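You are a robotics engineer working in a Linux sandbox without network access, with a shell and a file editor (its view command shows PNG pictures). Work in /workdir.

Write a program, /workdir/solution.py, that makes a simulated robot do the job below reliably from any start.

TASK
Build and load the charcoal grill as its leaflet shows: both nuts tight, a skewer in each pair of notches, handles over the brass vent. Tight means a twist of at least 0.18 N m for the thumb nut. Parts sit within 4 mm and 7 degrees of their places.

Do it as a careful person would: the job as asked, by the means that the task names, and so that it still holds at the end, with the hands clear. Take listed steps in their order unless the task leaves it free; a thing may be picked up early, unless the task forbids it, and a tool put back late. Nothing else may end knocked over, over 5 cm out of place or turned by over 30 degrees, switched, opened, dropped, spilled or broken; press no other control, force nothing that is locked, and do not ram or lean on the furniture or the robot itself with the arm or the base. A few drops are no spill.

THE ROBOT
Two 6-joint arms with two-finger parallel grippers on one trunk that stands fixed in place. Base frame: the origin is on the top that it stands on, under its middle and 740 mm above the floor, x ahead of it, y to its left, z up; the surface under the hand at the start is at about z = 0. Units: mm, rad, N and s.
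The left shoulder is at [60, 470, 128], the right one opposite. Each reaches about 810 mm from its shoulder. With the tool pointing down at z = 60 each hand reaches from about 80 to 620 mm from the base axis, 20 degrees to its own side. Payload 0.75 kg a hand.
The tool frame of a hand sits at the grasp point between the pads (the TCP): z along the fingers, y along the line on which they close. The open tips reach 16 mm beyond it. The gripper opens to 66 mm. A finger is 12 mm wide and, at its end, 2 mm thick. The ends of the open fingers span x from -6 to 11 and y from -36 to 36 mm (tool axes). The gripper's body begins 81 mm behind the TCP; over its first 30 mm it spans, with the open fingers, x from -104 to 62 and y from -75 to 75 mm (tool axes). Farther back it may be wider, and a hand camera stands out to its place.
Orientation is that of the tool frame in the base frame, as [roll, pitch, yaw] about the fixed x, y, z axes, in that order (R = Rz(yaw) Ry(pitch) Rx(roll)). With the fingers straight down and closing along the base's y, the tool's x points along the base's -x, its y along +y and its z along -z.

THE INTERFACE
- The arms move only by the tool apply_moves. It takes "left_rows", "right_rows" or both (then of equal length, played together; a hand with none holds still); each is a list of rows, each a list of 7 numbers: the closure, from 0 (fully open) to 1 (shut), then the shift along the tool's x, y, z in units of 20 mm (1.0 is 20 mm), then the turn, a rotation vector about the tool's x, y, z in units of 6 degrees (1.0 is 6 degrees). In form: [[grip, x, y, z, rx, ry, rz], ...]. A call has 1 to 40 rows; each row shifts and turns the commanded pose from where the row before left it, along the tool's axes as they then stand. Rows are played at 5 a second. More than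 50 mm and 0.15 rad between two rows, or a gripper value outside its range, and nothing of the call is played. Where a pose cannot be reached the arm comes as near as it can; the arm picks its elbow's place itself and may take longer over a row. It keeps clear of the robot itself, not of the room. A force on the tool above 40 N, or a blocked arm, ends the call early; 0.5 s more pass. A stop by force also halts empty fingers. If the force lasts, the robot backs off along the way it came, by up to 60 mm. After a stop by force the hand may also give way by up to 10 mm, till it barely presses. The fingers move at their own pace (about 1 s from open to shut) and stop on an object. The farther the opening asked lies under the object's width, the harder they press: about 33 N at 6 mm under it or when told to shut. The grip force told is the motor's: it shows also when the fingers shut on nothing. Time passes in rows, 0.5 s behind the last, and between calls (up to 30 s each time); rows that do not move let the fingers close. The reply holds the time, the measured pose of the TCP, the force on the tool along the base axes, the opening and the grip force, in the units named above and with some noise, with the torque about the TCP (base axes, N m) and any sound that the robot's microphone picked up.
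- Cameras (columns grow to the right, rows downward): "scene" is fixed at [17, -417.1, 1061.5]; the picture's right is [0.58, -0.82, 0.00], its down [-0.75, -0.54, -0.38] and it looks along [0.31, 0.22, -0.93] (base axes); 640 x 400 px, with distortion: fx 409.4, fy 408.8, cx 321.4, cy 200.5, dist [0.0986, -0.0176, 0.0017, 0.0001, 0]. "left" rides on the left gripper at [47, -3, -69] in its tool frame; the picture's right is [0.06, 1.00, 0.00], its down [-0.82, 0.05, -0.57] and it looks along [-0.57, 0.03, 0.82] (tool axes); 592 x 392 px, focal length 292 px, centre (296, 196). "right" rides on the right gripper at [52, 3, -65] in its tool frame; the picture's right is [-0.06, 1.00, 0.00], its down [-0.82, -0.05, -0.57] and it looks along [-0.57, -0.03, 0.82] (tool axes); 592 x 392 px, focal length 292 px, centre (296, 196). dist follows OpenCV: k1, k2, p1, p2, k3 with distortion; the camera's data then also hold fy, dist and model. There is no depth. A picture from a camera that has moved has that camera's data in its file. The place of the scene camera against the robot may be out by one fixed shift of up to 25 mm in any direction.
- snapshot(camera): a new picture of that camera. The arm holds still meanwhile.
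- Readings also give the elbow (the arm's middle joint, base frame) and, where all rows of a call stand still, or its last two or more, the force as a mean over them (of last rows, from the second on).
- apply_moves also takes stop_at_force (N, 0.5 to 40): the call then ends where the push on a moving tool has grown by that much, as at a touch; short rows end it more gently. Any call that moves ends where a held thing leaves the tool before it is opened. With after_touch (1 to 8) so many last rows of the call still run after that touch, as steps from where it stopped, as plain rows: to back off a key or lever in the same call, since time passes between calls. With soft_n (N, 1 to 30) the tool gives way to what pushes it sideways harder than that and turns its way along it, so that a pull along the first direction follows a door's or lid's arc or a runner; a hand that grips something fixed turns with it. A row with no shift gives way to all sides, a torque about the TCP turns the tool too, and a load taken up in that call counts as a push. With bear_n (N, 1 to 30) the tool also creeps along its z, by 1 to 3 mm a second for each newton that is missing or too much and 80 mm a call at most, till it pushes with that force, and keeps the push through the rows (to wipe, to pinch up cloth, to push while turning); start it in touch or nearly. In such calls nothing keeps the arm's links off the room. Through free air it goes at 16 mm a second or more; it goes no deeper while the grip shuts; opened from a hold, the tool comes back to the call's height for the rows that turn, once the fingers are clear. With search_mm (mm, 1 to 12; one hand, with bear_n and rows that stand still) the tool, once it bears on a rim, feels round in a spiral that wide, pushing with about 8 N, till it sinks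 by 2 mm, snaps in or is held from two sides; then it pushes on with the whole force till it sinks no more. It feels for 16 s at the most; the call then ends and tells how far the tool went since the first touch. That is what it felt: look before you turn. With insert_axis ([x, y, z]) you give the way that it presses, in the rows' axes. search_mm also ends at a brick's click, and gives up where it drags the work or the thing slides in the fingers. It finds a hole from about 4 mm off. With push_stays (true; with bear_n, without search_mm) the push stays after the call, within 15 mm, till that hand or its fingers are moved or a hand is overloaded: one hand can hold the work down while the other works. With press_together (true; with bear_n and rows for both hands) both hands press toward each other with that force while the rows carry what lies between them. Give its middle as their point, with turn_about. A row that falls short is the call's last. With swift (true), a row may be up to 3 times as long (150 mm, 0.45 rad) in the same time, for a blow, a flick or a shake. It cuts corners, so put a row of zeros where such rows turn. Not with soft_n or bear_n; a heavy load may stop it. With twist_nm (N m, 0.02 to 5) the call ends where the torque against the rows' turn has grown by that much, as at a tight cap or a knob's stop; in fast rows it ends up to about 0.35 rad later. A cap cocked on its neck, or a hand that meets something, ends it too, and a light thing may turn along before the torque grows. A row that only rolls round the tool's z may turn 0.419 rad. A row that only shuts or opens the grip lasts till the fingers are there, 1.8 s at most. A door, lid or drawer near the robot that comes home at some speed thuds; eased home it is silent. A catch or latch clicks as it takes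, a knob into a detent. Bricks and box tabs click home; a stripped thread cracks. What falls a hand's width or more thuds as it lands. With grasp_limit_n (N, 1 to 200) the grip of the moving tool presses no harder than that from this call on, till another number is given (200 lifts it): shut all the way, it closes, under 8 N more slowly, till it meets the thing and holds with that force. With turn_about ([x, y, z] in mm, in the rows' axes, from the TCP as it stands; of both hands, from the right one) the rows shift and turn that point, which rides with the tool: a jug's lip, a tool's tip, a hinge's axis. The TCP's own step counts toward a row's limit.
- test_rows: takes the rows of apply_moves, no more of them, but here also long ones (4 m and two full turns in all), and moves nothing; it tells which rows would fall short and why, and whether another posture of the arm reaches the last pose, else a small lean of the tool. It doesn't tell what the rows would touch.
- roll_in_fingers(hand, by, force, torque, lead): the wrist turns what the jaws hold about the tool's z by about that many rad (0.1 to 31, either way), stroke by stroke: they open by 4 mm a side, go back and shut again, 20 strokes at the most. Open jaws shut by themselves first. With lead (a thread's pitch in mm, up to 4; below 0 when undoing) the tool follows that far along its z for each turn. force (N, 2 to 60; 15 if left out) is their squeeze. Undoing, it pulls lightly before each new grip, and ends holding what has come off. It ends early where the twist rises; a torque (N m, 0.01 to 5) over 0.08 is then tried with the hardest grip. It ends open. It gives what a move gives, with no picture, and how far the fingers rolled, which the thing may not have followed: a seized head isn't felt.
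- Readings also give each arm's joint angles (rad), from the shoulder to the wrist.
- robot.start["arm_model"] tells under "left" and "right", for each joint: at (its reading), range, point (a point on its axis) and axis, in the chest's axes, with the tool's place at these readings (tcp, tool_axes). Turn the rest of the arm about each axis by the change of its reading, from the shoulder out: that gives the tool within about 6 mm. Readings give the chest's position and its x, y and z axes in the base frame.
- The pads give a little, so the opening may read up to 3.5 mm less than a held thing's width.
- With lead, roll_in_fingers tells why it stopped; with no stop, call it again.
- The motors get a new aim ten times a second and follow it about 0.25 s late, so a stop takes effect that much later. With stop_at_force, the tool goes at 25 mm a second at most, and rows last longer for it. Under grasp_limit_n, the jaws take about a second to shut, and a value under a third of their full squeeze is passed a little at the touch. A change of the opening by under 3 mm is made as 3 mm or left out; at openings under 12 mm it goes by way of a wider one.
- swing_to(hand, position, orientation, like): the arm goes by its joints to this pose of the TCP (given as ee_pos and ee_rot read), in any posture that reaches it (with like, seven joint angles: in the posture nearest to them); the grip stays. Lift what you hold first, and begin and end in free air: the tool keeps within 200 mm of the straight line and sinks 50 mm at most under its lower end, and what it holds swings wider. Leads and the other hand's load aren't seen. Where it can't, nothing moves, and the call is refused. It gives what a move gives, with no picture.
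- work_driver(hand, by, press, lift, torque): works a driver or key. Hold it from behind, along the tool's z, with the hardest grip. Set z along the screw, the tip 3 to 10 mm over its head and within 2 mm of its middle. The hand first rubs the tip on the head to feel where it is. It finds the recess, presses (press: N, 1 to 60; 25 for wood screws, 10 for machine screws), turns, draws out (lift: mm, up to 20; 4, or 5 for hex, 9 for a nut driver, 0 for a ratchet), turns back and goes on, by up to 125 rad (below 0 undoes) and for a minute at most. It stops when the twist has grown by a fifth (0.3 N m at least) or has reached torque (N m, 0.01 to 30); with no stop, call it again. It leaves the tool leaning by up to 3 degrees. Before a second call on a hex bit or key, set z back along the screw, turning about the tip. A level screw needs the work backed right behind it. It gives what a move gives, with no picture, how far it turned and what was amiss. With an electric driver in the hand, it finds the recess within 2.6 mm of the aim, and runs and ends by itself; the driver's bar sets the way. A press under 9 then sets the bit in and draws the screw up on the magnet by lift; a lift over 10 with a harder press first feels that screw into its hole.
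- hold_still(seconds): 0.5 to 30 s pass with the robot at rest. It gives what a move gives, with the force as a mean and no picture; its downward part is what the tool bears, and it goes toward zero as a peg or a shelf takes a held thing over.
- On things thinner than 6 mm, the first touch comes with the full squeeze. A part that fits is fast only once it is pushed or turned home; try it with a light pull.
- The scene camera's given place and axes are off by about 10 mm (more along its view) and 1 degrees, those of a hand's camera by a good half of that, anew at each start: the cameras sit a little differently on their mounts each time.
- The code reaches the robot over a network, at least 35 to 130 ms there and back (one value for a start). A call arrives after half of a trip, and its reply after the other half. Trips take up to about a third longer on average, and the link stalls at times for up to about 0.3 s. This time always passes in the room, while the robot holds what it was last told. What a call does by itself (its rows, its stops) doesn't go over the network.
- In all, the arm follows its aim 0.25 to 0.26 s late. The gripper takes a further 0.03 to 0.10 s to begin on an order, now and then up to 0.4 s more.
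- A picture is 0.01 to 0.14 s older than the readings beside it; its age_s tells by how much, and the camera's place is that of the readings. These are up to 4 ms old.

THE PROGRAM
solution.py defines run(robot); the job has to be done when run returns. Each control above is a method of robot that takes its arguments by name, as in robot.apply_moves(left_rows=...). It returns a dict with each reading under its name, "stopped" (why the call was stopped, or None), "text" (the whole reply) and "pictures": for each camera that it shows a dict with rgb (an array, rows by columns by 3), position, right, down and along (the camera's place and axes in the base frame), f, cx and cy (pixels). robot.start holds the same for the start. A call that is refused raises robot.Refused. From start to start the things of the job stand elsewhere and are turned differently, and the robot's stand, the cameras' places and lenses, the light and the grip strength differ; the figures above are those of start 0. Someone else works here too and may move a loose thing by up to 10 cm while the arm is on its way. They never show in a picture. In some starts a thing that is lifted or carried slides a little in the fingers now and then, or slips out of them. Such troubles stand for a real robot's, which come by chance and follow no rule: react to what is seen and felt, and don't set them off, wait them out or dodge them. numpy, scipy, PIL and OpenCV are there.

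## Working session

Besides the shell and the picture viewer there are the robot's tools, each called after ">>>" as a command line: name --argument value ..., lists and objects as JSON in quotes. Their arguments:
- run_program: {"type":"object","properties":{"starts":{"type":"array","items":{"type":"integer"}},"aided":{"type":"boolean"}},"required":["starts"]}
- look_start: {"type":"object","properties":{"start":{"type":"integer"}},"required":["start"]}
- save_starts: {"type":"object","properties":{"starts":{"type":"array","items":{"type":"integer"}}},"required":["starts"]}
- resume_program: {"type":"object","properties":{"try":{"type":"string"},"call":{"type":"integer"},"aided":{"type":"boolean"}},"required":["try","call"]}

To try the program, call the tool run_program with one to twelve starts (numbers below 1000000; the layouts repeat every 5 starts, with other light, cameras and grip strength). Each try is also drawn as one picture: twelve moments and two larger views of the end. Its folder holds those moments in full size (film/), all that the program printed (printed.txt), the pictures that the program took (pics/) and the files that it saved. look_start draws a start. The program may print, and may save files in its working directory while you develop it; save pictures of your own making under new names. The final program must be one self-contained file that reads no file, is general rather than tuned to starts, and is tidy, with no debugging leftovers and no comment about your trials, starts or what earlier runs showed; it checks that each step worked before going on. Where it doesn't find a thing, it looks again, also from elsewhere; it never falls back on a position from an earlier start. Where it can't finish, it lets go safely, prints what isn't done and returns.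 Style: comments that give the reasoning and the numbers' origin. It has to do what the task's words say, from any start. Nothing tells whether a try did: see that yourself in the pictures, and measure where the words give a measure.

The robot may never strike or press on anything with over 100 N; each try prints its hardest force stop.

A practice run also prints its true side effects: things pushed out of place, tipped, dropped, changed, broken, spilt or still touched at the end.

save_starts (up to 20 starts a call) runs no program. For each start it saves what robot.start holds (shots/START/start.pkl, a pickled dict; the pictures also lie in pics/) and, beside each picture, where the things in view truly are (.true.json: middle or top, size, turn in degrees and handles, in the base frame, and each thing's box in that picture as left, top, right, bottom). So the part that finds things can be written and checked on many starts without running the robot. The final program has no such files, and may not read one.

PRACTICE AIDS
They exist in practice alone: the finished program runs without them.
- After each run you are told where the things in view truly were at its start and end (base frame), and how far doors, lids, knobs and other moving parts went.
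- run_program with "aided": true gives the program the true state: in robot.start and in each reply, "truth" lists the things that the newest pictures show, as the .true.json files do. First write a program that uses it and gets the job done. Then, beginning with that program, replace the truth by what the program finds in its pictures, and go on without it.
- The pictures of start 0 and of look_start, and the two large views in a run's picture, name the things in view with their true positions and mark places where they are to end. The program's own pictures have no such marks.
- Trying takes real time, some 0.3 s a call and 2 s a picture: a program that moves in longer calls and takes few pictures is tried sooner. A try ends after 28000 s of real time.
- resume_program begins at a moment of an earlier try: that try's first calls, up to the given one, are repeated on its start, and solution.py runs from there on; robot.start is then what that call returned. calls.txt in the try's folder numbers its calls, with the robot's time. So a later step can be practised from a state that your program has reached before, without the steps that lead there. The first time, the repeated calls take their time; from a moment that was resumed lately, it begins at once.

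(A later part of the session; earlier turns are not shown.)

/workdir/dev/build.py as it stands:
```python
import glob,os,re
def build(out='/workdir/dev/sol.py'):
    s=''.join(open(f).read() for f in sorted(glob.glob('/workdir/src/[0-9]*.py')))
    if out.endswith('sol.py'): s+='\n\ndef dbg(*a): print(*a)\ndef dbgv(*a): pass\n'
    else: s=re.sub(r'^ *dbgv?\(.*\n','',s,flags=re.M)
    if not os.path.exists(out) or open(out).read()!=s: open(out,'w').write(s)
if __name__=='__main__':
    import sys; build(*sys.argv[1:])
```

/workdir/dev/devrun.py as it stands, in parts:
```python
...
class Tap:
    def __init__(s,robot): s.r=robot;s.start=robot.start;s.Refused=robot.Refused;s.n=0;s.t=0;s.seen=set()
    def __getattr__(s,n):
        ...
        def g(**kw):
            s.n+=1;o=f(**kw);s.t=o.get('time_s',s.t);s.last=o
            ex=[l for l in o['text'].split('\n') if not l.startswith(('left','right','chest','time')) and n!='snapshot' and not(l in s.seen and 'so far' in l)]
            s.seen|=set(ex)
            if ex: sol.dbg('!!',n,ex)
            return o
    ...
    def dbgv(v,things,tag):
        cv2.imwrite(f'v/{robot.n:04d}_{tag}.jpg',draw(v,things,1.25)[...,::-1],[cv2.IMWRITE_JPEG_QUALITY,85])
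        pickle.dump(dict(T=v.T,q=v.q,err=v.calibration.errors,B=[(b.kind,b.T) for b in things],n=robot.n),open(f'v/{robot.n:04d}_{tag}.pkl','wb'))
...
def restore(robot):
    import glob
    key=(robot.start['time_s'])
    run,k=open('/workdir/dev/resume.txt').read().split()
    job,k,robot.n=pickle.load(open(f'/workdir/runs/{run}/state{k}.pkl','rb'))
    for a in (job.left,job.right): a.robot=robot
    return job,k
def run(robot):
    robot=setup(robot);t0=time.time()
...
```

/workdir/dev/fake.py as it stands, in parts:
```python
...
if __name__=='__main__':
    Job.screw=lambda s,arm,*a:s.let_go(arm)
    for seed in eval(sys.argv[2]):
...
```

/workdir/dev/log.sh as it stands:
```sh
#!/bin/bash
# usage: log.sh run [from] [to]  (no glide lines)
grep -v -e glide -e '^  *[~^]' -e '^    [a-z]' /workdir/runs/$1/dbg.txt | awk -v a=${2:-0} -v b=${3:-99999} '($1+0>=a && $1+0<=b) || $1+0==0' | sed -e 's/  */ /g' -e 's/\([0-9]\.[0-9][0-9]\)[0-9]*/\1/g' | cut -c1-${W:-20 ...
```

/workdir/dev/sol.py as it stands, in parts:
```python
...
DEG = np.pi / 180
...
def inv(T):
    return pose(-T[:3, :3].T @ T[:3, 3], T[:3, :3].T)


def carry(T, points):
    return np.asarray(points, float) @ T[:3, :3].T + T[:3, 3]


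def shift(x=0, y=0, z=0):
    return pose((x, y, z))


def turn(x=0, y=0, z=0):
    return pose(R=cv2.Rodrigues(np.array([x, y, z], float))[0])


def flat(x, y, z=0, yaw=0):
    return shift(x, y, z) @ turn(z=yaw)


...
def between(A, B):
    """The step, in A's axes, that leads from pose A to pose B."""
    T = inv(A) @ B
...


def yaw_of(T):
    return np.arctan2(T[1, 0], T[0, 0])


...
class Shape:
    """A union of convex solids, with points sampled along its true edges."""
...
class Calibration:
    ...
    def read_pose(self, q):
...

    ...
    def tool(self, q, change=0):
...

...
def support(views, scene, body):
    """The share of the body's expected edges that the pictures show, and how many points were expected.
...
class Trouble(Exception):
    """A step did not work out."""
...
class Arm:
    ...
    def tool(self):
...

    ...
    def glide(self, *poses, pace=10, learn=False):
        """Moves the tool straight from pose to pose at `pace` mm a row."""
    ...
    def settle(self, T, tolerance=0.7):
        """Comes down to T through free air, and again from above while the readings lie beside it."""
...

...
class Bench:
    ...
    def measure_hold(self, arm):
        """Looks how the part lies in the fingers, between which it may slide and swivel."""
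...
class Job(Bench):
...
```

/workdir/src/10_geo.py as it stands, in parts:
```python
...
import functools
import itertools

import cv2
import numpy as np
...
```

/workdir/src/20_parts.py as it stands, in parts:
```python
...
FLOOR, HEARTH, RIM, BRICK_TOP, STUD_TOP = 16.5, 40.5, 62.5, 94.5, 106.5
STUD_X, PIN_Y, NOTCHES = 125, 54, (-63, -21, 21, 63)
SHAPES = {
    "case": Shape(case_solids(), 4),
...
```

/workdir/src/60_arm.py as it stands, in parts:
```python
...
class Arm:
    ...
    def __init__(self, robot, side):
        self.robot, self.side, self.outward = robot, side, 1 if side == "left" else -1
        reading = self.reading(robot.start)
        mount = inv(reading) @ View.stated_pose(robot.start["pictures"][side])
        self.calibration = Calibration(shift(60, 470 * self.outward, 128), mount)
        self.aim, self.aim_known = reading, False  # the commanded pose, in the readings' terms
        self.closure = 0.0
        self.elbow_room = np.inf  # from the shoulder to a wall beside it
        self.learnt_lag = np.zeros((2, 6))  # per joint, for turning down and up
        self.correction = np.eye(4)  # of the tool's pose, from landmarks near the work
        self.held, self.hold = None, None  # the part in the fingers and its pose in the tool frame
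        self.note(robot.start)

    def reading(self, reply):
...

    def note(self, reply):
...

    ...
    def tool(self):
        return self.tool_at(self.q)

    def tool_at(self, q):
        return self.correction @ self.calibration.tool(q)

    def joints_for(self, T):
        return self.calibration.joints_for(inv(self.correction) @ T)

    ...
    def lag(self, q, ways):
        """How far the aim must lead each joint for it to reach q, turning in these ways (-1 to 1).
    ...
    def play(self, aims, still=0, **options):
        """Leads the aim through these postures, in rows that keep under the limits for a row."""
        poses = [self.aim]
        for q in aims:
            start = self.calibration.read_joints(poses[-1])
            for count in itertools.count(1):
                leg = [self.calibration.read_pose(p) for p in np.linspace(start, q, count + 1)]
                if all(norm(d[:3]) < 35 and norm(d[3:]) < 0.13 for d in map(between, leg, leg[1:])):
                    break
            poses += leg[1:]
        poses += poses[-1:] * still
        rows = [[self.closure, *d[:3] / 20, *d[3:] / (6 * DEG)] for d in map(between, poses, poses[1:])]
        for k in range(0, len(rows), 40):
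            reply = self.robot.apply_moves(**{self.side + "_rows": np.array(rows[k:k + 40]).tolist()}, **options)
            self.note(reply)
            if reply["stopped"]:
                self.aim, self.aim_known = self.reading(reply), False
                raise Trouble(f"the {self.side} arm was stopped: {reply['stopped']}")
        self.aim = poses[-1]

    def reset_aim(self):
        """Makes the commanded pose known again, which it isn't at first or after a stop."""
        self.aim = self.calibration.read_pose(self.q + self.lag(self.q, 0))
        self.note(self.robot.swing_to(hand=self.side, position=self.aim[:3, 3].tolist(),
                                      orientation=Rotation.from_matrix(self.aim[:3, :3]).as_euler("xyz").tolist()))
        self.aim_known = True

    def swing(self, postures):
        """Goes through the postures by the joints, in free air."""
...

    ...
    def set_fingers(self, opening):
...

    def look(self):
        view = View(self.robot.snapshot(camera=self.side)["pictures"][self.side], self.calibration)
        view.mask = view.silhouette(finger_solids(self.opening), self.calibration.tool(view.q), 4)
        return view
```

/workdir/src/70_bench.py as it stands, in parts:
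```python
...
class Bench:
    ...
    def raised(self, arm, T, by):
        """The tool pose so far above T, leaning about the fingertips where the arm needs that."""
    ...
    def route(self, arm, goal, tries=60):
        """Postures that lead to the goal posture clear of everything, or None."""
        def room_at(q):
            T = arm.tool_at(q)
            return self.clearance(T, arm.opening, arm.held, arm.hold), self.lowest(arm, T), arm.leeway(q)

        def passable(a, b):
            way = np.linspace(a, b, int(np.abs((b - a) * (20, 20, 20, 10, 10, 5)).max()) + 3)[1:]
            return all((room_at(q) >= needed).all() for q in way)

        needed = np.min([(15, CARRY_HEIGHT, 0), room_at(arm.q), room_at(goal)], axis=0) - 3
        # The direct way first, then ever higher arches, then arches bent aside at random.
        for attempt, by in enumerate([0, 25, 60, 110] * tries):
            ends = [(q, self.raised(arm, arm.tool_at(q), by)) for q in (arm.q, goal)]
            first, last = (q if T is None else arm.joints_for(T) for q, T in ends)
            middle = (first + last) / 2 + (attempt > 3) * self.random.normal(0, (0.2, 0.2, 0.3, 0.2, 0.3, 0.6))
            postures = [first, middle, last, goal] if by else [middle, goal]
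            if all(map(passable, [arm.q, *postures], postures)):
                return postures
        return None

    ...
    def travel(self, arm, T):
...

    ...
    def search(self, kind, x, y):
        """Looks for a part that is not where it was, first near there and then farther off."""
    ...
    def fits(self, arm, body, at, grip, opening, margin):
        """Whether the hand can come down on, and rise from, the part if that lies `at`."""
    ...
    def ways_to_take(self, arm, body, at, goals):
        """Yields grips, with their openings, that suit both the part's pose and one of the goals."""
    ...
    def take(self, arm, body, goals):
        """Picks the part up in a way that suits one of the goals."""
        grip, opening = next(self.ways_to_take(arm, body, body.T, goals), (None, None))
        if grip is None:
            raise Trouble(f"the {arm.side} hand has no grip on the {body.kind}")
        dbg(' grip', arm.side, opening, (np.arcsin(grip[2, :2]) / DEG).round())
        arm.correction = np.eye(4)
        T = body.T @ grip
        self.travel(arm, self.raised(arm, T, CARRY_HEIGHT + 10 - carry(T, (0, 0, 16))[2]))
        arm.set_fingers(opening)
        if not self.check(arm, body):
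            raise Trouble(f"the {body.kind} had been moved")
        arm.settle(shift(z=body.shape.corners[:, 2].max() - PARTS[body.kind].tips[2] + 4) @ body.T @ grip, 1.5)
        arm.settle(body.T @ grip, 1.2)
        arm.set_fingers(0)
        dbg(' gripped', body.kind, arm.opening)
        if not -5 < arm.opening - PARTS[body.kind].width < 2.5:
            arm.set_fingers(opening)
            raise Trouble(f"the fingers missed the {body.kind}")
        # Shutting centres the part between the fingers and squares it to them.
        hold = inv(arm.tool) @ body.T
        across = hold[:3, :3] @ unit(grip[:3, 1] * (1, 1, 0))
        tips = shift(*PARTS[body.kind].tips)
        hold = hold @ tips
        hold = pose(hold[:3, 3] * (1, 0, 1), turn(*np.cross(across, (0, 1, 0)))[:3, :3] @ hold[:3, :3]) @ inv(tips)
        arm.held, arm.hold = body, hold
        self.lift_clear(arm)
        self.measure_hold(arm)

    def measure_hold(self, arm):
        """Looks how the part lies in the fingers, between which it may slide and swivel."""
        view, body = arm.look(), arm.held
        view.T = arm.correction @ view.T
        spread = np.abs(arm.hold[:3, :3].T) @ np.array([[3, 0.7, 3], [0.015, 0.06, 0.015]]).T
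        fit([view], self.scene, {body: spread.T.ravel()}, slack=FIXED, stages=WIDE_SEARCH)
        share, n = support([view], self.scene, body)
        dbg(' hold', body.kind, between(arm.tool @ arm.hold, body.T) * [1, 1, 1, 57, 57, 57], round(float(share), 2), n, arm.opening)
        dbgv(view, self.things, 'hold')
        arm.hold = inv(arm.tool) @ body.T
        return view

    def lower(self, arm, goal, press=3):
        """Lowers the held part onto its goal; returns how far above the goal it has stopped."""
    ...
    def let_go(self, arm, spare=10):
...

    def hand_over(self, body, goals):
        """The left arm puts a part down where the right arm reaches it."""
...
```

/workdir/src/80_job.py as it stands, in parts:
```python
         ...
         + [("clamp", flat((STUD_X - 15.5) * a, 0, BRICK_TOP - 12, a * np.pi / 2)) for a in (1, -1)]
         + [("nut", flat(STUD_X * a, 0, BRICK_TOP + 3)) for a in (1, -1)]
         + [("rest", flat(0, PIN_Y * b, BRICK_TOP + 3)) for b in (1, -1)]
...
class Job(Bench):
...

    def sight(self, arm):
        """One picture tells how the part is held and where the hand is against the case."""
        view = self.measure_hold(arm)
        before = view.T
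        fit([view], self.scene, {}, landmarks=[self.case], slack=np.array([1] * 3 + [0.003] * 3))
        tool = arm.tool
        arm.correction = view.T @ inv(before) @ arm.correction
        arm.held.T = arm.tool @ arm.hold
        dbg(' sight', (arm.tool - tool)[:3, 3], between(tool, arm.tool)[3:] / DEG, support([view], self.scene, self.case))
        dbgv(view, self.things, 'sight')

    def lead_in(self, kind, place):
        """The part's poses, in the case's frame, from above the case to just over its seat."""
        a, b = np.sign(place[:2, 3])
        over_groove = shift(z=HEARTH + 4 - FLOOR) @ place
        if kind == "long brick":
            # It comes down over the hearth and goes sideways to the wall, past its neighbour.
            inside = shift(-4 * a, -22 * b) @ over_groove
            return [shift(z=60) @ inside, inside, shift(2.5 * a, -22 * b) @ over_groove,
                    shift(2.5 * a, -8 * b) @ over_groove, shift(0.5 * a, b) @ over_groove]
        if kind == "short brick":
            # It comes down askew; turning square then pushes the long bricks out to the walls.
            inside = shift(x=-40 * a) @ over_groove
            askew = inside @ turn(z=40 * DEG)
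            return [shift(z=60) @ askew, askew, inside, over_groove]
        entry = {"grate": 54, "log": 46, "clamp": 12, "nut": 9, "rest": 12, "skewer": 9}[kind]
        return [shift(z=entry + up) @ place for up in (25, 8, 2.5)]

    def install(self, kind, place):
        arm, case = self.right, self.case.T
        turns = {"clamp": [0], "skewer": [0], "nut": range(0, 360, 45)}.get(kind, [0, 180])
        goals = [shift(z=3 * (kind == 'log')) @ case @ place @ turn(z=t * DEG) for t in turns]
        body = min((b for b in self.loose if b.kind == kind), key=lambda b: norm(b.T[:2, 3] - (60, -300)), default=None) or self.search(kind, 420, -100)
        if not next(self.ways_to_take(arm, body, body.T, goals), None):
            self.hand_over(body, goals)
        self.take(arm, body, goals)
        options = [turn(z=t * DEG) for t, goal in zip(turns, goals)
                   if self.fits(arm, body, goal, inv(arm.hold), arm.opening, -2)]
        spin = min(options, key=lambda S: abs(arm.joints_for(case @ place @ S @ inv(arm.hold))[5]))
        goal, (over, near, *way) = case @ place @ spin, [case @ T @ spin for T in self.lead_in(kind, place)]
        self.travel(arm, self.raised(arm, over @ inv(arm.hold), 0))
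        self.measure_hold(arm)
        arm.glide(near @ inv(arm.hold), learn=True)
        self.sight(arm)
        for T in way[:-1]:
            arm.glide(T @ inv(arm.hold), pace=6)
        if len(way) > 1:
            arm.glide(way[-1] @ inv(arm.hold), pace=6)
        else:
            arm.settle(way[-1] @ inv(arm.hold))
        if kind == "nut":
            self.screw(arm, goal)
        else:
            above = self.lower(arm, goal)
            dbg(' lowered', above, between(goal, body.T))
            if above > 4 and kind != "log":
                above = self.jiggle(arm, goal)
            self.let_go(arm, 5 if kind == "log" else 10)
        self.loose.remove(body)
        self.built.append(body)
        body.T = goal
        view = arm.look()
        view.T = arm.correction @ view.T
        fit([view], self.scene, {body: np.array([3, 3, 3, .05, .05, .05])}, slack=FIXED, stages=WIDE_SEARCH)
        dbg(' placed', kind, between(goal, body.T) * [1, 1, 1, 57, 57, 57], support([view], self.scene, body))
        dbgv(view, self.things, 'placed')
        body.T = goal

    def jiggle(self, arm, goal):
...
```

>>> resume_program --try "021_start21" --call 573

```text
start 21: the program ran to its end; ended at 1215 s after 18 calls; force stops 0; side effects: grill nut0 is still touched; picture: runs/022_start21/film.png
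truly, at the start (base frame, mm): grill case middle [286.0, -145.0, 53.0], turned -78.0 degrees; long firebrick middle [182.0, 18.0, 39.0], turned 6.0 degrees; long firebrick middle [187.0, 81.0, 39.0], turned -29.0 degrees; long firebrick middle [460.0, 85.0, 39.0], turned -5.0 degrees; long firebrick middle [365.0, 133.0, 39.0], turned 1.0 degrees; short firebrick middle [159.0, 186.0, 39.0], turned 18.0 degrees; short firebrick middle [437.0, 221.0, 39.0], turned -21.0 degrees; fire grate middle [527.0, -399.0, 9.0], turned -82.0 degrees; charcoal log middle [496.0, 6.0, 13.0], turned 5.0 degrees; charcoal log middle [504.0, -94.0, 13.0], turned 5.0 degrees; charcoal log middle [515.0, -245.0, 13.0], turned 20.0 degrees; brick clamp middle [172.0, 288.0, 14.0], turned -65.0 degrees; brick clamp middle [382.0, 326.0, 14.0], turned -87.0 degrees; skewer rest middle [401.0, -82.0, 10.0], turned -79.0 degrees; skewer rest middle [458.0, -57.0, 10.0], turned -88.0 degrees; tuna skewer middle [350.0, -379.0, 15.0], turned -85.0 degrees
truly, at the end (base frame, mm): grill case middle [286.0, -145.0, 53.0], turned -78.0 degrees; long firebrick middle [349.0, -188.0, 55.0], turned 102.0 degrees; long firebrick middle [327.0, -82.0, 55.0], turned -78.0 degrees; long firebrick middle [223.0, -104.0, 55.0], turned -78.0 degrees; long firebrick middle [245.0, -209.0, 55.0], turned 102.0 degrees; short firebrick middle [307.0, -241.0, 55.0], turned -168.0 degrees; short firebrick middle [267.0, -50.0, 55.0], turned -168.0 degrees; fire grate middle [286.0, -147.0, 49.0], turned -78.0 degrees; charcoal log middle [277.0, -93.0, 60.0], turned -78.0 degrees; charcoal log middle [298.0, -199.0, 60.0], turned -79.0 degrees; charcoal log middle [288.0, -146.0, 60.0], turned -78.0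 degrees; brick clamp middle [309.0, -252.0, 96.0], turned -78.0 degrees; brick clamp middle [264.0, -37.0, 96.0], turned 102.0 degrees; skewer rest middle [401.0, -82.0, 10.0], turned -79.0 degrees; skewer rest middle [458.0, -57.0, 10.0], turned -88.0 degrees; tuna skewer middle [350.0, -379.0, 15.0], turned -85.0 degrees
```

```bash
cd /workdir && W=400 dev/log.sh 022_start21 584
```

```text
584 hold nut [-0.1 0.4 -0.4 0.6 -0.1 0. ] 0.88 50 24.3
586 hold nut [ 0.3 -0.4 0.3 -0.1 0.2 0. ] 0.87 50 24.3
586 sight [-0.4 0.2 -0.1] [-0. 0. -0.] (0.93, 166)
587 above [ 0.1 -0.2 11.4 -0.1 -0.1 0.1] [1.5, 1.5, 2.4] [-0.13, 0.1, 0.07] 24.3
588 aim 8 [-0.3 0.2 7.1 0. -0.2 0.1] [1.7, 2.1, 1.8] [-0.15, 0.19, 0.08] 24.3
589 aim 5 [-0.2 0.2 6.9 0. -0.2 0.1] [-1.1, -1.2, 12.5] [-0.18, 0.24, 0.04] 24.3
590 aim 2 [-0.1 0.3 6.8 0.4 -0.6 -0.1] [-1.7, -2.3, 16.0] [-0.14, 0.2, 0.06] 24.3
591 hold nut [-0.2 0.8 -0.5 -0.8 0.2 0. ] 0.87 49 24.3
591 Traceback (most recent call last):
 File "/workdir/dev/devrun.py", line 48, in run
 File "/workdir/dev/sol.py", line 1247, in install
 File "/workdir/dev/patch.py", line 8, in screw
 File "/workdir/dev/patch.py", line 4, in rep
KeyError: 'right_ft_force'
```

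```bash
cd /workdir && sed -i "s/s.t=o.get('time_s',s.t);s.last=o/s.t=o.get('time_s',s.t);s.last=o if n!='snapshot' else s.last/; s/s.seen=set()/s.seen=set();s.last=None/" dev/devrun.py
```

```text
(no output)
```

>>> resume_program --try "021_start21" --call 573

```text
start 21: the program ran to its end; ended at 1447 s after 42 calls; force stops 0; side effects: none; picture: runs/023_start21/film.png
truly, at the start (base frame, mm): grill case middle [286.0, -145.0, 53.0], turned -78.0 degrees; long firebrick middle [182.0, 18.0, 39.0], turned 6.0 degrees; long firebrick middle [187.0, 81.0, 39.0], turned -29.0 degrees; long firebrick middle [460.0, 85.0, 39.0], turned -5.0 degrees; long firebrick middle [365.0, 133.0, 39.0], turned 1.0 degrees; short firebrick middle [159.0, 186.0, 39.0], turned 18.0 degrees; short firebrick middle [437.0, 221.0, 39.0], turned -21.0 degrees; fire grate middle [527.0, -399.0, 9.0], turned -82.0 degrees; charcoal log middle [496.0, 6.0, 13.0], turned 5.0 degrees; charcoal log middle [504.0, -94.0, 13.0], turned 5.0 degrees; charcoal log middle [515.0, -245.0, 13.0], turned 20.0 degrees; brick clamp middle [172.0, 288.0, 14.0], turned -65.0 degrees; brick clamp middle [382.0, 326.0, 14.0], turned -87.0 degrees; skewer rest middle [401.0, -82.0, 10.0], turned -79.0 degrees; skewer rest middle [458.0, -57.0, 10.0], turned -88.0 degrees; tuna skewer middle [350.0, -379.0, 15.0], turned -85.0 degrees
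truly, at the end (base frame, mm): grill case middle [286.0, -145.0, 53.0], turned -78.0 degrees; long firebrick middle [349.0, -187.0, 55.0], turned 102.0 degrees; long firebrick middle [327.0, -82.0, 55.0], turned -78.0 degrees; long firebrick middle [223.0, -104.0, 55.0], turned -78.0 degrees; long firebrick middle [245.0, -209.0, 55.0], turned 102.0 degrees; short firebrick middle [307.0, -241.0, 55.0], turned -168.0 degrees; fire grate middle [287.0, -147.0, 49.0], turned -78.0 degrees; charcoal log middle [277.0, -93.0, 60.0], turned -78.0 degrees; charcoal log middle [298.0, -199.0, 60.0], turned -79.0 degrees; charcoal log middle [288.0, -146.0, 60.0], turned -78.0 degrees; brick clamp middle [309.0, -252.0, 95.0], turned -78.0 degrees; brick clamp middle [264.0, -37.0, 96.0], turned 102.0 degrees; skewer rest middle [401.0, -82.0, 10.0], turned -79.0 degrees; skewer rest middle [458.0, -57.0, 10.0], turned -88.0 degrees; tuna skewer middle [350.0, -379.0, 15.0], turned -85.0 degrees; tuna skewer middle [354.0, -424.0, 15.0], turned -85.0 degrees
```

```bash
cd /workdir && W=400 dev/log.sh 023_start21 587
```

```text
588 above [-0.3 0.3 10.8 0.1 -0. 0.1] [2.2, 1.4, 2.1] [-0.05, 0.15, 0.06] 24.3
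589 aim 8 [-0.2 0.7 8.4 0.2 -0.2 -0.2] [0.7, 1.3, 2.2] [-0.05, 0.14, 0.05] 24.3
590 aim 5 [-0. 0.4 6.8 0.2 -0.3 -0.3] [-1.1, -1.4, 6.3] [-0.05, 0.01, 0.0] 24.4
591 aim 2 [-0. 0.4 6.7 0.2 -0.3 -0.4] [-3.4, -3.3, 13.3] [-0.1, 0.17, 0.05] 24.4
592 hold nut [-0. 0.9 -0.2 -0.8 0.2 0. ] 0.88 52 24.4
592 m [-0. 1.4 6.4 -0.6 -0.1 -0.4] [-3.4, -3.3, 13.3] [-0.1, 0.17, 0.05] 24.4
593 turned [ 1.5 0. 6.1 0.4 -0.2 -89.5] [-8.1, -6.9, 4.3] [0.2, 0.03, 0.06] 24.4
594 hold nut [-0. -1. 0.2 -1. -0.1 0. ] 0.87 52 24.4
594 m [ 0.6 0. 6.3 -0.5 0.6 -89.5] [-8.1, -6.9, 4.3] [0.2, 0.03, 0.06] 24.4
597 seen [ -0.3 0.2 7.8 0.5 0.4 -89.5] (0.89, 86)
603 seen [ -0.5 0.2 8. 0.1 0.6 -89.5] (0.88, 86)
604 !! roll_in_fingers ['fingers rolled: 6.28', 'strokes: 6']
604 rolled [ 0. 1. 7.4 -0.1 -0.4 151.6] [-0.4, 0.0, 0.7] [-0.08, 0.13, -0.04] 39.4
604 1276.3 [ 0.7 -0.1 2. 0. 1.2 2.1]
605 seen [ -0.4 0.3 6.7 0. 0.2 -89.5] (0.84, 85)
606 !! roll_in_fingers ['fingers rolled: 6.28', 'strokes: 3']
606 rolled [ -0.8 0.3 4.1 -0. 0.2 149.6] [-0.8, 0.0, -0.3] [-0.06, 0.03, -0.01] 59.7
606 1310.3 [ 0.7 -0.1 2. 0. 1.2 2.1]
607 seen [ -0.8 0.2 5.9 -0.1 0.1 -89.5] (0.81, 85)
608 !! roll_in_fingers ['fingers rolled: 6.28', 'strokes: 3']
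608 rolled [ -0.2 0.1 2. -0.4 -0.3 151.2] [1.5, 1.3, 0.3] [-0.07, 0.03, -0.03] 38.3
608 1339.6 [ 0.7 -0.1 2. 0. 1.2 2.1]
609 seen [ -0.4 0.1 4.8 -0.1 0.2 -89.5] (0.84, 85)
610 !! roll_in_fingers ['fingers rolled: 6.28', 'strokes: 3']
610 rolled [ -0.5 1.1 0.8 -0.5 -0.2 152.3] [2.6, 2.8, 1.1] [-0.06, 0.08, 0.02] 38.3
610 1368.3 [ 0.7 -0.1 2. 0. 1.2 2.1]
611 seen [ -0.5 0.2 3.5 -0.1 0.2 -89.5] (0.87, 86)
612 !! roll_in_fingers ['fingers rolled: 6.28', 'strokes: 3']
612 rolled [ -0.4 1. -0.1 -0.5 -0.2 153.5] [1.7, 1.4, 1.3] [-0.04, 0.04, 0.02] 58.3
612 1402.5 [ 0.7 -0.1 2. 0. 1.2 2. ]
613 seen [ -0.7 0.4 2.5 -0.1 0. -89.5] (0.91, 86)
614 !! roll_in_fingers ['fingers rolled: 5.60', 'strokes: 4', 'stopped: the twist at the wrist rose to the torque asked for']
614 rolled [ -1.3 0.8 -1.6 0.1 -0.2 -145.8] [0.3, -0.4, -0.7] [0.02, 0.02, 0.01] 58.0
614 1446.5 [ 0.7 -0. 2. -0. 1.2 1. ]
615 seen [ -0.4 0.2 2.3 0.3 0. -89.5] (0.85, 86)
615 TROUBLE end
615 Traceback (most recent call last):
 File "/workdir/dev/devrun.py", line 48, in run
 File "/workdir/dev/sol.py", line 1247, in install
 File "/workdir/dev/patch.py", line 23, in screw
sol.Trouble: end
```

```bash
cd /workdir && cat > dev/patch.py <<'EOF'
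from h import *
def screw(self,arm,goal):
    d=sol.dbg;r=arm.robot;body=arm.held
    def rep(t): d(t,between(goal,arm.tool@hold)*[1,1,1,57,57,57],r.last['right_ft_force'],arm.opening)
    hold=arm.hold;rep('above')
    for x in (5,3,2,1):
        arm.settle(goal@shift(x,0,13)@inv(hold),.5);rep(f'x {x}')
        arm.glide(goal@shift(x,0,4)@inv(hold),pace=3);rep(' down')
        arm.glide(goal@shift(x,0,18)@inv(hold),pace=3);rep(' up')
    arm.settle(goal@shift(0,0,13)@inv(hold),.5);arm.glide(goal@shift(0,0,4)@inv(hold),pace=3);rep(' down')
    for b in (0,45,90):
        arm.glide(*[goal@flat(0,0,3,-a*DEG)@inv(hold) for a in range(b,b+46,9)]);rep(f'turned {b+45}')
        arm.glide(goal@flat(0,0,13,-(b+45)*DEG)@inv(hold),pace=3);rep(' pulled')
    self.measure_hold(arm)
    raise Trouble('end')
Job.screw=screw
EOF
```

```text
(no output)
```

>>> resume_program --try "021_start21" --call 573

```text
start 21: the program ran to its end; ended at 1264 s after 46 calls; force stops 0; side effects: grill nut0 is still touched; picture: runs/024_start21/film.png
truly, at the start (base frame, mm): grill case middle [286.0, -145.0, 53.0], turned -78.0 degrees; long firebrick middle [182.0, 18.0, 39.0], turned 6.0 degrees; long firebrick middle [187.0, 81.0, 39.0], turned -29.0 degrees; long firebrick middle [460.0, 85.0, 39.0], turned -5.0 degrees; long firebrick middle [365.0, 133.0, 39.0], turned 1.0 degrees; short firebrick middle [159.0, 186.0, 39.0], turned 18.0 degrees; short firebrick middle [437.0, 221.0, 39.0], turned -21.0 degrees; fire grate middle [527.0, -399.0, 9.0], turned -82.0 degrees; charcoal log middle [496.0, 6.0, 13.0], turned 5.0 degrees; charcoal log middle [504.0, -94.0, 13.0], turned 5.0 degrees; charcoal log middle [515.0, -245.0, 13.0], turned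 20.0 degrees; brick clamp middle [172.0, 288.0, 14.0], turned -65.0 degrees; brick clamp middle [382.0, 326.0, 14.0], turned -87.0 degrees; skewer rest middle [401.0, -82.0, 10.0], turned -79.0 degrees; skewer rest middle [458.0, -57.0, 10.0], turned -88.0 degrees; tuna skewer middle [350.0, -379.0, 15.0], turned -85.0 degrees
truly, at the end (base frame, mm): grill case middle [283.0, -147.0, 54.0], turned -80.0 degrees; long firebrick middle [346.0, -191.0, 56.0], turned 100.0 degrees; long firebrick middle [326.0, -85.0, 55.0], turned -80.0 degrees; long firebrick middle [222.0, -104.0, 55.0], turned -80.0 degrees; long firebrick middle [241.0, -210.0, 56.0], turned 100.0 degrees; short firebrick middle [302.0, -244.0, 57.0], turned -170.0 degrees; fire grate middle [284.0, -149.0, 50.0], turned -80.0 degrees; charcoal log middle [276.0, -95.0, 60.0], turned -80.0 degrees; charcoal log middle [294.0, -201.0, 61.0], turned -80.0 degrees; charcoal log middle [286.0, -148.0, 61.0], turned -80.0 degrees; brick clamp middle [304.0, -254.0, 97.0], turned -80.0 degrees; brick clamp middle [264.0, -38.0, 95.0], turned 101.0 degrees; skewer rest middle [401.0, -82.0, 10.0], turned -79.0 degrees; skewer rest middle [458.0, -57.0, 10.0], turned -88.0 degrees; tuna skewer middle [350.0, -379.0, 15.0], turned -85.0 degrees; tuna skewer middle [354.0, -424.0, 15.0], turned -85.0 degrees
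```

```bash
cd /workdir && W=400 dev/log.sh 024_start21 587 | head -30
```

```text
587 hold nut [ 0.2 -0.1 0.1 -0.2 0.2 0. ] 0.77 50 24.3
587 sight [-0.3 0.3 -0.2] [-0. -0. -0.1] (0.85, 172)
588 above [-0.1 0.3 10.5 0.1 0.1 0. ] [0.3, 0.0, 2.5] 24.3
592 x 5 [ 4.5 0.3 11.4 0.1 0. 0. ] [2.2, 0.3, 1.9] 24.3
593 down [ 6. 0.9 10.1 0.4 -0.4 -0.2] [-2.9, -3.6, 16.0] 24.2
594 up [ 7. 0.2 18.4 -0. -0.3 0.3] [1.1, 0.4, -5.0] 24.1
597 x 3 [ 2.8 -0.1 13.3 -0.1 0. -0.3] [0.3, -0.3, 2.3] 24.1
598 down [ 4.8 1.1 9.6 0.4 -0.5 -0.4] [-3.9, -3.0, 17.0] 24.1
599 up [ 5.5 0.4 18.8 -0. -0.3 0.2] [0.3, 0.7, -4.3] 24.0
602 x 2 [ 2. 0.4 13.2 0.2 0. 0. ] [1.0, -0.1, 1.6] 24.0
603 down [ 1.6 0.9 8.5 0.2 -0.1 -0. ] [-6.7, -5.5, 13.8] 24.0
604 up [ 2.8 1. 18.4 0.4 -0.2 0.5] [-0.4, 0.7, -5.2] 24.0
605 x 1 [ 0.7 0.1 13.1 0.3 0.1 0.6] [0.0, -0.1, 1.4] 24.0
606 down [0.6 1. 5.9 0.3 0. 0.6] [-1.8, -3.2, 12.7] 24.0
607 up [ 3.2 0.3 17.7 0. -0.3 0.4] [0.6, 0.6, -4.4] 24.0
612 down [-0.8 0.8 6. 0.1 0.2 0.2] [-1.8, -1.8, 8.6] 24.0
613 turned 45 [ -0.1 0.3 5.8 0.6 -0.1 -44.5] [1.9, 0.8, 5.9] 24.0
614 pulled [ -4.7 -0.4 6.3 -0.4 0.8 -44.2] [-2.4, 0.0, -20.2] 24.0
615 turned 90 [ -3.8 -1.1 4.9 -0.3 0.5 -89.1] [-14.7, -12.4, 8.4] 24.0
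616 pulled [ -5.7 -0.2 7.8 -1. 0.8 -89.3] [-4.2, -2.8, -20.0] 24.0
617 turned 135 [ -6.4 -3. 4.8 -1.2 0.2 -134.4] [-17.0, -15.4, 9.0] 24.1
618 pulled [ -5.3 -2. 7.1 -1.9 0.1 -134.7] [-7.6, -7.8, -17.0] 24.1
619 hold nut [ 0.1 -1.4 1.4 -0. 0.2 0. ] 0.81 48 24.1
619 TROUBLE end
619 Traceback (most recent call last):
 File "/workdir/dev/devrun.py", line 48, in run
 File "/workdir/dev/sol.py", line 1247, in install
 File "/workdir/dev/patch.py", line 15, in screw
sol.Trouble: end
```

```bash
cd /workdir && echo "" > dev/patch.py && python - <<'EOF'
p='src/60_arm.py';s=open(p).read()
s=s.replace("        self.correction = np.eye(4)  # of the tool's pose, from landmarks near the work\n","")
s=s.replace("""        return self.tool_at(self.q)

    def tool_at(self, q):
        return self.correction @ self.calibration.tool(q)
""","""        return self.calibration.tool(self.q)
""")
s=s.replace("joints_for(inv(self.correction) @ T)","joints_for(T)")
s=s.replace("                self.aim, self.aim_known = self.reading(reply), False\n","                self.guess_aim()\n")
s=s.replace('''    def reset_aim(self):
        """Makes the commanded pose known again, which it isn't at first or after a stop."""
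        self.aim = self.calibration.read_pose(self.q + self.lag(self.q, 0))
''','''    def guess_aim(self):
        """The robot doesn't tell its commanded pose, so after a stop that has to be inferred."""
        self.aim, self.aim_known = self.calibration.read_pose(self.q + self.lag(self.q, 0)), False

    def reset_aim(self):
        """Makes the commanded pose known by setting it outright."""
        self.guess_aim()
''')
s=s.replace('''    def look(self):''','''    def roll(self, by):
        """Screws the nut between the fingers down; True once it bears the twist asked for."""
        reply = self.robot.roll_in_fingers(hand=self.side, by=by, lead=PITCH, torque=TWIST)
        self.note(reply)
        self.guess_aim()
        self.set_fingers(46)
        return "rose to the torque" in reply["text"]

    def look(self):''')
open(p,'w').write(s)
p='src/70_bench.py';s=open(p).read()
s=s.replace("arm.tool_at(q)","arm.calibration.tool(q)")
s=s.replace("        arm.correction = np.eye(4)\n","").replace("        view.T = arm.correction @ view.T\n","")
open(p,'w').write(s)
p='src/20_parts.py';s=open(p).read()
s=s.replace("SHAPES = {","""PITCH, THREAD = 1.0, 6.5  # a nut goes down 1 mm a turn, and this far from where it first bites
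TWIST = 0.3  # N m: the 0.18 asked for, with room for the wrist's friction in the reading
SHAPES = {""")
open(p,'w').write(s)
p='src/80_job.py';s=open(p).read()
s=s.replace("flat(STUD_X * a, 0, BRICK_TOP + 3))","flat(STUD_X * a, 0, BRICK_TOP + 3 + THREAD))")
s=s[:s.index("    def sight(self")]+'''    def sight(self, view):
        """Measures the grill anew from close by: it stands loose and may have been nudged."""
        case, before = self.case, self.case.T
        case.T = flat(*before[:2, 3], 0, yaw_of(before))
        fit([view], self.scene, {case: np.array([1, 1, 0.3, 2e-4, 2e-4, 0.008])}, slack=FIXED, stages=WIDE_SEARCH)
        for body in self.built[1:]:
            body.T = case.T @ inv(before) @ body.T
        dbg(' sight', between(before, case.T) * [1, 1, 1, 57, 57, 57], support([view], self.scene, case))
        dbgv(view, self.things, 'sight')

'''+s[s.index("    def lead_in("):s.index("    def install(")].replace('"nut": 9,','"nut": 4,')+'''    def install(self, kind, place):
        arm, case = self.right, self.case
        turns = {"clamp": [0], "skewer": [0], "nut": range(0, 360, 45)}.get(kind, [0, 180])
        goals = [shift(z=3 * (kind == 'log')) @ case.T @ place @ turn(z=t * DEG) for t in turns]
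        body = min((b for b in self.loose if b.kind == kind), key=lambda b: norm(b.T[:2, 3] - (60, -300)), default=None) or self.search(kind, 420, -100)
        if not next(self.ways_to_take(arm, body, body.T, goals), None):
            self.hand_over(body, goals)
        self.take(arm, body, goals)
        options = [turn(z=t * DEG) for t, goal in zip(turns, goals)
                   if self.fits(arm, body, goal, inv(arm.hold), arm.opening, -2)
                   and (kind != "nut" or self.fits(arm, body, goal @ turn(z=-1), inv(arm.hold), arm.opening, -2))]
        spin = min(options, key=lambda S: abs(arm.joints_for(case.T @ place @ S @ inv(arm.hold))[5]))

        def tool_for(T):
            return case.T @ T @ spin @ inv(arm.hold)

        over, near, *way = self.lead_in(kind, place)
        self.travel(arm, self.raised(arm, tool_for(over), 0))
        self.sight(self.measure_hold(arm))
        arm.glide(tool_for(near), learn=True)
        self.sight(self.measure_hold(arm))
        for T in way[:-1]:
            arm.glide(tool_for(T), pace=6)
        if len(way) > 1:
            arm.glide(tool_for(way[-1]), pace=6)
        else:
            arm.settle(tool_for(way[-1]))
        goal = case.T @ place @ spin
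        above = self.lower(arm, goal, 2)
        dbg(' lowered', above, between(goal, body.T))
        tolerance = {"log": 7, "nut": 1.5}.get(kind, 4)
        if above > tolerance:
            self.jiggle(arm, goal, tolerance)
        if kind == "nut":
            arm.glide(*[tool_for(place @ flat(0, 0, -2.5, -a)) for a in np.linspace(0.1, 1, 7)])
        self.let_go(arm, 5 if kind == "log" else 10)
        self.loose.remove(body)
        self.built.append(body)
        body.T = goal
        self.inspect(arm, body)
        if kind == "nut":
            self.tighten(arm, body)
        else:
            body.T = case.T @ place @ spin
        if kind in ("long brick", "short brick", "clamp"):
            self.built.remove(body)
            case.shape = Shape(case.shape.solids + [carry(place, solid) for solid in body.shape.solids], 4)

    def inspect(self, arm, body):
        view = arm.look()
        self.sight(view)
        goal = body.T
        fit([view], self.scene, {body: np.array([1, 1, 2, .03, .03, .03])}, slack=FIXED, stages=WIDE_SEARCH)
        dbg(' placed', body.kind, between(goal, body.T) * [1, 1, 1, 57, 57, 57], support([view], self.scene, body))
        dbgv(view, self.things, 'placed')

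    def jiggle(self, arm, goal, tolerance):
        """Rubs the part round in widening circles, bearing down lightly, till it drops into its seat."""
        for radius in (1.5, 2.5, 4):
            height = arm.held.T[2, 3] - goal[2, 3]
            arm.glide(*[shift(radius * np.cos(a), radius * np.sin(a), height - 3) @ goal @ inv(arm.hold)
                        for a in np.arange(9) * np.pi / 4])
            above = self.lower(arm, goal)
            dbg(' jiggled', radius, above)
            if above < tolerance:
                return
        raise Trouble("it does not go in")

    def tighten(self, arm, nut):
        """Screws a started nut down till it has stood the full twist twice and lies on its clamp."""
        firm = 0
        for _ in range(8):
            upright = flat(*nut.T[:3, 3]) @ shift(z=3) @ DOWN @ shift(z=-16)
            T = self.raised(arm, upright @ turn(z=-arm.joints_for(upright)[5]), 0)
            if abs(arm.q[5]) > 0.3:
                arm.swing([np.r_[arm.q[:5], 0]])
            arm.glide(self.raised(arm, T, 20))
            arm.settle(T)
            firm = firm + 1 if arm.roll(1 if firm else 4 * np.pi) else 0
            arm.glide(self.raised(arm, arm.tool, 25))
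            self.inspect(arm, nut)
            dbg(' nut', nut.T[2, 3] - self.case.T[2, 3] - BRICK_TOP - 3, firm)
            if firm > 1 and nut.T[2, 3] - self.case.T[2, 3] < BRICK_TOP + 3 + THREAD / 2:
                return
        raise Trouble("a nut does not get tight")
'''
open(p,'w').write(s)
EOF
cd dev; sed -i 's/Job.screw=lambda s,arm,\*a:s.let_go(arm)/Job.tighten=lambda s,arm,b:setattr(b,"T",shift(z=-6)@b.T)/' fake.py;  python fake.py "[21]" "[0]"
```

```text
(no output)
```

>>> resume_program --try "021_start21" --call 573

```text
start 21: the program ran to its end; ended at 1687 s after 107 calls; force stops 0; side effects: none; picture: runs/025_start21/film.png
truly, at the start (base frame, mm): grill case middle [286.0, -145.0, 53.0], turned -78.0 degrees; long firebrick middle [182.0, 18.0, 39.0], turned 6.0 degrees; long firebrick middle [187.0, 81.0, 39.0], turned -29.0 degrees; long firebrick middle [460.0, 85.0, 39.0], turned -5.0 degrees; long firebrick middle [365.0, 133.0, 39.0], turned 1.0 degrees; short firebrick middle [159.0, 186.0, 39.0], turned 18.0 degrees; short firebrick middle [437.0, 221.0, 39.0], turned -21.0 degrees; fire grate middle [527.0, -399.0, 9.0], turned -82.0 degrees; charcoal log middle [496.0, 6.0, 13.0], turned 5.0 degrees; charcoal log middle [504.0, -94.0, 13.0], turned 5.0 degrees; charcoal log middle [515.0, -245.0, 13.0], turned 20.0 degrees; brick clamp middle [172.0, 288.0, 14.0], turned -65.0 degrees; brick clamp middle [382.0, 326.0, 14.0], turned -87.0 degrees; skewer rest middle [401.0, -82.0, 10.0], turned -79.0 degrees; skewer rest middle [458.0, -57.0, 10.0], turned -88.0 degrees; tuna skewer middle [350.0, -379.0, 15.0], turned -85.0 degrees
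truly, at the end (base frame, mm): grill case middle [286.0, -147.0, 53.0], turned -79.0 degrees; long firebrick middle [348.0, -189.0, 55.0], turned 101.0 degrees; long firebrick middle [327.0, -84.0, 55.0], turned -79.0 degrees; long firebrick middle [223.0, -105.0, 55.0], turned -79.0 degrees; long firebrick middle [244.0, -210.0, 55.0], turned 102.0 degrees; short firebrick middle [306.0, -243.0, 55.0], turned -169.0 degrees; fire grate middle [286.0, -149.0, 49.0], turned -79.0 degrees; charcoal log middle [277.0, -94.0, 60.0], turned -79.0 degrees; charcoal log middle [297.0, -201.0, 60.0], turned -79.0 degrees; charcoal log middle [288.0, -147.0, 60.0], turned -79.0 degrees; brick clamp middle [308.0, -254.0, 95.0], turned -79.0 degrees; brick clamp middle [264.0, -39.0, 96.0], turned 101.0 degrees; skewer rest middle [401.0, -82.0, 10.0], turned -79.0 degrees; skewer rest middle [458.0, -57.0, 10.0], turned -88.0 degrees; tuna skewer middle [350.0, -379.0, 15.0], turned -85.0 degrees; tuna skewer middle [354.0, -424.0, 15.0], turned -85.0 degrees
```

```bash
cd /workdir && W=150 dev/log.sh 025_start21 580 | grep -v "hold nut"
```

```text
583 gripped nut 24.5
587 sight [0.2 0.4 0. 0. 0. 0.2] (0.5, 18)
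589 sight [-0. 0. -0. 0. 0. 0.] (0.0, 0)
594 lowered 0.31 [0.3 0.4 0.3 0. 0. 0. ]
598 sight [0. 0. 0. 0. 0. 0.] (0.0, 0)
598 placed nut [ 0.6 -0.4 0.4 -0.2 0.3 -0.1] (0.97, 84)
605 !! roll_in_fingers ['fingers rolled: 9.94', 'strokes: 8']
608 sight [0. 0. 0. 0. 0. 0.] (0.0, 0)
608 placed nut [-0.5 -0.2 -1. -0.1 -0.3 0. ] (0.88, 86)
608 nut 5.90 0
616 !! roll_in_fingers ['fingers rolled: 12.04', 'strokes: 5']
619 sight [0. 0. 0. 0. 0. 0.] (0.0, 0)
619 placed nut [-0.1 0.1 -1.4 -0.1 0.5 0. ] (0.81, 86)
619 nut 4.51 0
627 !! roll_in_fingers ['fingers rolled: 9.94', 'strokes: 8']
630 sight [0. 0. 0. 0. 0. 0.] (0.0, 0)
630 placed nut [ 0.1 -0.2 -1.8 0.2 -0.3 -0. ] (0.78, 86)
630 nut 2.68 0
637 !! roll_in_fingers ['fingers rolled: 5.02', 'strokes: 6', 'stopped: it turns too hard, or the strokes slip, at about 0.28 N m']
640 sight [0. 0. 0. 0. 0. 0.] (0.0, 0)
640 placed nut [-0.1 0.4 -0.5 -0.1 -0.1 -0. ] (0.87, 86)
640 nut 2.14 0
648 !! roll_in_fingers ['fingers rolled: 2.70', 'strokes: 3', 'stopped: the grip shut on nothing']
651 sight [ 0. -0.7 -0. 0. 0. -0.2] (1.0, 2)
651 placed nut [1.2 0.1 0.5 0.6 0.2 0. ] (0.85, 86)
651 nut 2.62 0
658 !! roll_in_fingers ['fingers rolled: 1.99', 'strokes: 3', 'stopped: the twist at the wrist rose to the torque asked for']
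661 sight [-0. 0. 0. -0. -0. 0.] (0.0, 0)
661 placed nut [ 1.1 -0.5 -0.6 -0.3 0.4 -0. ] (0.84, 86)
661 nut 2.05 1
669 !! roll_in_fingers ['fingers rolled: 0.99', 'strokes: 1']
672 sight [0. 0. 0. 0. 0. 0.] (0.0, 0)
672 placed nut [-0.1 0.1 0.1 -0.1 -0.3 0.1] (0.85, 86)
672 nut 2.12 0
677 !! roll_in_fingers ['fingers rolled: 1.76', 'strokes: 2', 'stopped: the grip shut on nothing']
680 sight [ 0. -0.9 0. 0. -0. -0.3] (1.0, 3)
680 placed nut [-1.1 1.5 -0.2 -0.2 -0.2 -0. ] (0.81, 86)
680 nut 1.88 0
680 TROUBLE a nut does not get tight
680 Traceback (most recent call last):
 File "/workdir/dev/devrun.py", line 48, in run
 File "/workdir/dev/sol.py", line 1272, in install
 File "/workdir/dev/sol.py", line 1315, in tighten
sol.Trouble: a nut does not get tight
```

```bash
cd /workdir && python - <<'EOF'
p='src/60_arm.py';s=open(p).read()
s=s.replace("lead=PITCH, torque=TWIST)","force=40, lead=PITCH, torque=TWIST)")
s=s.replace("""        return "rose to the torque" in reply["text"]
""","""        slipping = re.search(r"slip, at about ([0-9.]+)", reply["text"])
        return "rose to the torque" in reply["text"] or bool(slipping) and float(slipping[1]) >= 0.2
""")
open(p,'w').write(s)
p='src/10_geo.py';s=open(p).read()
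s=s.replace("import itertools\n","import itertools\nimport re\n");open(p,'w').write(s)
p='src/20_parts.py';s=open(p).read()
s=s.replace("TWIST = 0.3  # N m: the 0.18 asked for, with room for the wrist's friction in the reading","TWIST = 0.23  # N m: safely over the 0.18 asked for, and under the 0.28 at which the pads slip on a nut");open(p,'w').write(s)
p='src/80_job.py';s=open(p).read()
s=s.replace("@ shift(z=3) @ DOWN @ shift(z=-16)","@ shift(z=2) @ DOWN @ shift(-0.5, 0, -16)").replace("arm.roll(1 if firm else","arm.roll(2 if firm else");open(p,'w').write(s)
p='dev/devrun.py';s=open(p).read()
s=s.replace("""    return job,k
""","""    for b in list(job.built):
        if b.kind in("long brick","short brick","clamp"):
            job.built.remove(b);job.case.shape=Shape(job.case.shape.solids+[carry(inv(job.case.T)@b.T,x) for x in b.shape.solids],4)
    return job,k
""");open(p,'w').write(s)
EOF
cd dev; python -c "import h"
```

```text
(no output)
```

>>> resume_program --try "021_start21" --call 573

```text
start 21: the program ran to its end; ended at 1642 s after 102 calls; force stops 0; side effects: none; picture: runs/026_start21/film.png
truly, at the start (base frame, mm): grill case middle [286.0, -145.0, 53.0], turned -78.0 degrees; long firebrick middle [182.0, 18.0, 39.0], turned 6.0 degrees; long firebrick middle [187.0, 81.0, 39.0], turned -29.0 degrees; long firebrick middle [460.0, 85.0, 39.0], turned -5.0 degrees; long firebrick middle [365.0, 133.0, 39.0], turned 1.0 degrees; short firebrick middle [159.0, 186.0, 39.0], turned 18.0 degrees; short firebrick middle [437.0, 221.0, 39.0], turned -21.0 degrees; fire grate middle [527.0, -399.0, 9.0], turned -82.0 degrees; charcoal log middle [496.0, 6.0, 13.0], turned 5.0 degrees; charcoal log middle [504.0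, -94.0, 13.0], turned 5.0 degrees; charcoal log middle [515.0, -245.0, 13.0], turned 20.0 degrees; brick clamp middle [172.0, 288.0, 14.0], turned -65.0 degrees; brick clamp middle [382.0, 326.0, 14.0], turned -87.0 degrees; skewer rest middle [401.0, -82.0, 10.0], turned -79.0 degrees; skewer rest middle [458.0, -57.0, 10.0], turned -88.0 degrees; tuna skewer middle [350.0, -379.0, 15.0], turned -85.0 degrees
truly, at the end (base frame, mm): grill case middle [285.0, -146.0, 53.0], turned -78.0 degrees; long firebrick middle [349.0, -188.0, 55.0], turned 102.0 degrees; long firebrick middle [327.0, -82.0, 55.0], turned -78.0 degrees; long firebrick middle [223.0, -104.0, 55.0], turned -78.0 degrees; long firebrick middle [244.0, -209.0, 55.0], turned 102.0 degrees; short firebrick middle [307.0, -242.0, 55.0], turned -168.0 degrees; fire grate middle [286.0, -147.0, 49.0], turned -79.0 degrees; charcoal log middle [277.0, -93.0, 60.0], turned -78.0 degrees; charcoal log middle [297.0, -200.0, 60.0], turned -79.0 degrees; charcoal log middle [288.0, -146.0, 60.0], turned -79.0 degrees; brick clamp middle [308.0, -252.0, 95.0], turned -78.0 degrees; brick clamp middle [263.0, -37.0, 96.0], turned 102.0 degrees; skewer rest middle [401.0, -82.0, 10.0], turned -79.0 degrees; skewer rest middle [458.0, -57.0, 10.0], turned -88.0 degrees; tuna skewer middle [350.0, -379.0, 15.0], turned -85.0 degrees; tuna skewer middle [354.0, -424.0, 15.0], turned -85.0 degrees
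```

```bash
cd /workdir && W=150 dev/log.sh 026_start21 580 | grep -v "hold nut"
```

```text
581 gripped nut 24.6
585 sight [ 0.2 -1.6 0.1 0. 0. 0.6] (0.67, 124)
587 sight [ 0. -0.5 -0. 0. 0. 0.1] (0.73, 108)
592 lowered 0.06 [-0.3 0.2 0.1 0. -0. 0. ]
596 sight [ 0. 1.8 0.1 0. -0. -0.7] (0.63, 115)
596 placed nut [ 0.1 -0.1 0.3 -0.1 0.3 -0. ] (1.0, 84)
601 !! roll_in_fingers ['fingers rolled: 8.91', 'strokes: 8']
604 sight [-0.1 1.3 0.1 -0. -0. -0.3] (0.88, 126)
604 placed nut [ 0.4 -0.8 -0.5 0.2 0.3 0. ] (0.81, 86)
604 nut 6.27 0
612 !! roll_in_fingers ['fingers rolled: 12.56', 'strokes: 6']
615 sight [-0.3 -1.1 -0. 0. 0. 0.1] (0.77, 224)
615 placed nut [ 0.4 0.5 -1.6 -0.5 -0.3 0. ] (0.84, 86)
615 nut 4.65 0
621 !! roll_in_fingers ['fingers rolled: 8.91', 'strokes: 8']
624 sight [ 0.2 1.3 -0.1 -0. -0. -0.3] (0.83, 121)
624 placed nut [ 0. -0.6 -2.3 0.3 -0.1 -0.1] (0.85, 86)
624 nut 2.35 0
632 !! roll_in_fingers ['fingers rolled: 6.42', 'strokes: 6', 'stopped: the twist at the wrist rose to the torque asked for']
635 sight [ 0.1 -1. 0.4 -0. -0. 0.2] (0.86, 150)
635 placed nut [-0.2 0.3 -1.3 0.1 -0.1 0. ] (0.90, 85)
635 nut 1.05 1
643 !! roll_in_fingers ['fingers rolled: 0.0', 'strokes: 2', 'stopped: the twist at the wrist rose to the torque asked for']
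646 sight [-0.1 -0. -0.4 0. 0. -0.1] (0.80, 209)
646 placed nut [-0. 0.5 0.8 -0.4 0.2 -0.1] (0.84, 85)
646 nut 1.84 2
646 == STEP 13 nut t 1548.7 real 455 cpu 4
646 grip right 46 [-15. 0.]
650 check nut [ 0. 0.8 0. -0. 0. 0. ] [('nut', 0.9, 86), ('skewer', 0.0, 0)]
653 gripped nut 24.5
657 sight [-1. -2.1 -0.3 -0. 0. -0.1] (0.69, 129)
659 sight [-0.1 -0.2 0.1 0. 0. -0.1] (0.76, 108)
664 lowered -0.65 [ 1.4 0.5 -0.7 0. 0. -0. ]
668 sight [0.3 1.3 0.3 0. 0. 0.1] (0.71, 209)
668 placed nut [ 0.1 -0.9 0.2 0.1 -0.2 -0. ] (0.80, 84)
674 !! roll_in_fingers ['fingers rolled: 4.52', 'strokes: 7', 'stopped: the arm has no room for the strokes']
675 Traceback (most recent call last):
 File "/workdir/dev/devrun.py", line 51, in run
 File "/workdir/dev/sol.py", line 1274, in install
 File "/workdir/dev/sol.py", line 1312, in tighten
 File "/workdir/dev/sol.py", line 50, in between
 T = inv(A) @ B
ValueError: matmul: Input operand 1 does not have enough dimensions (has 0, gufunc core with signature (n?,k),(k,m?)->(n?,m?) requires 1)
```

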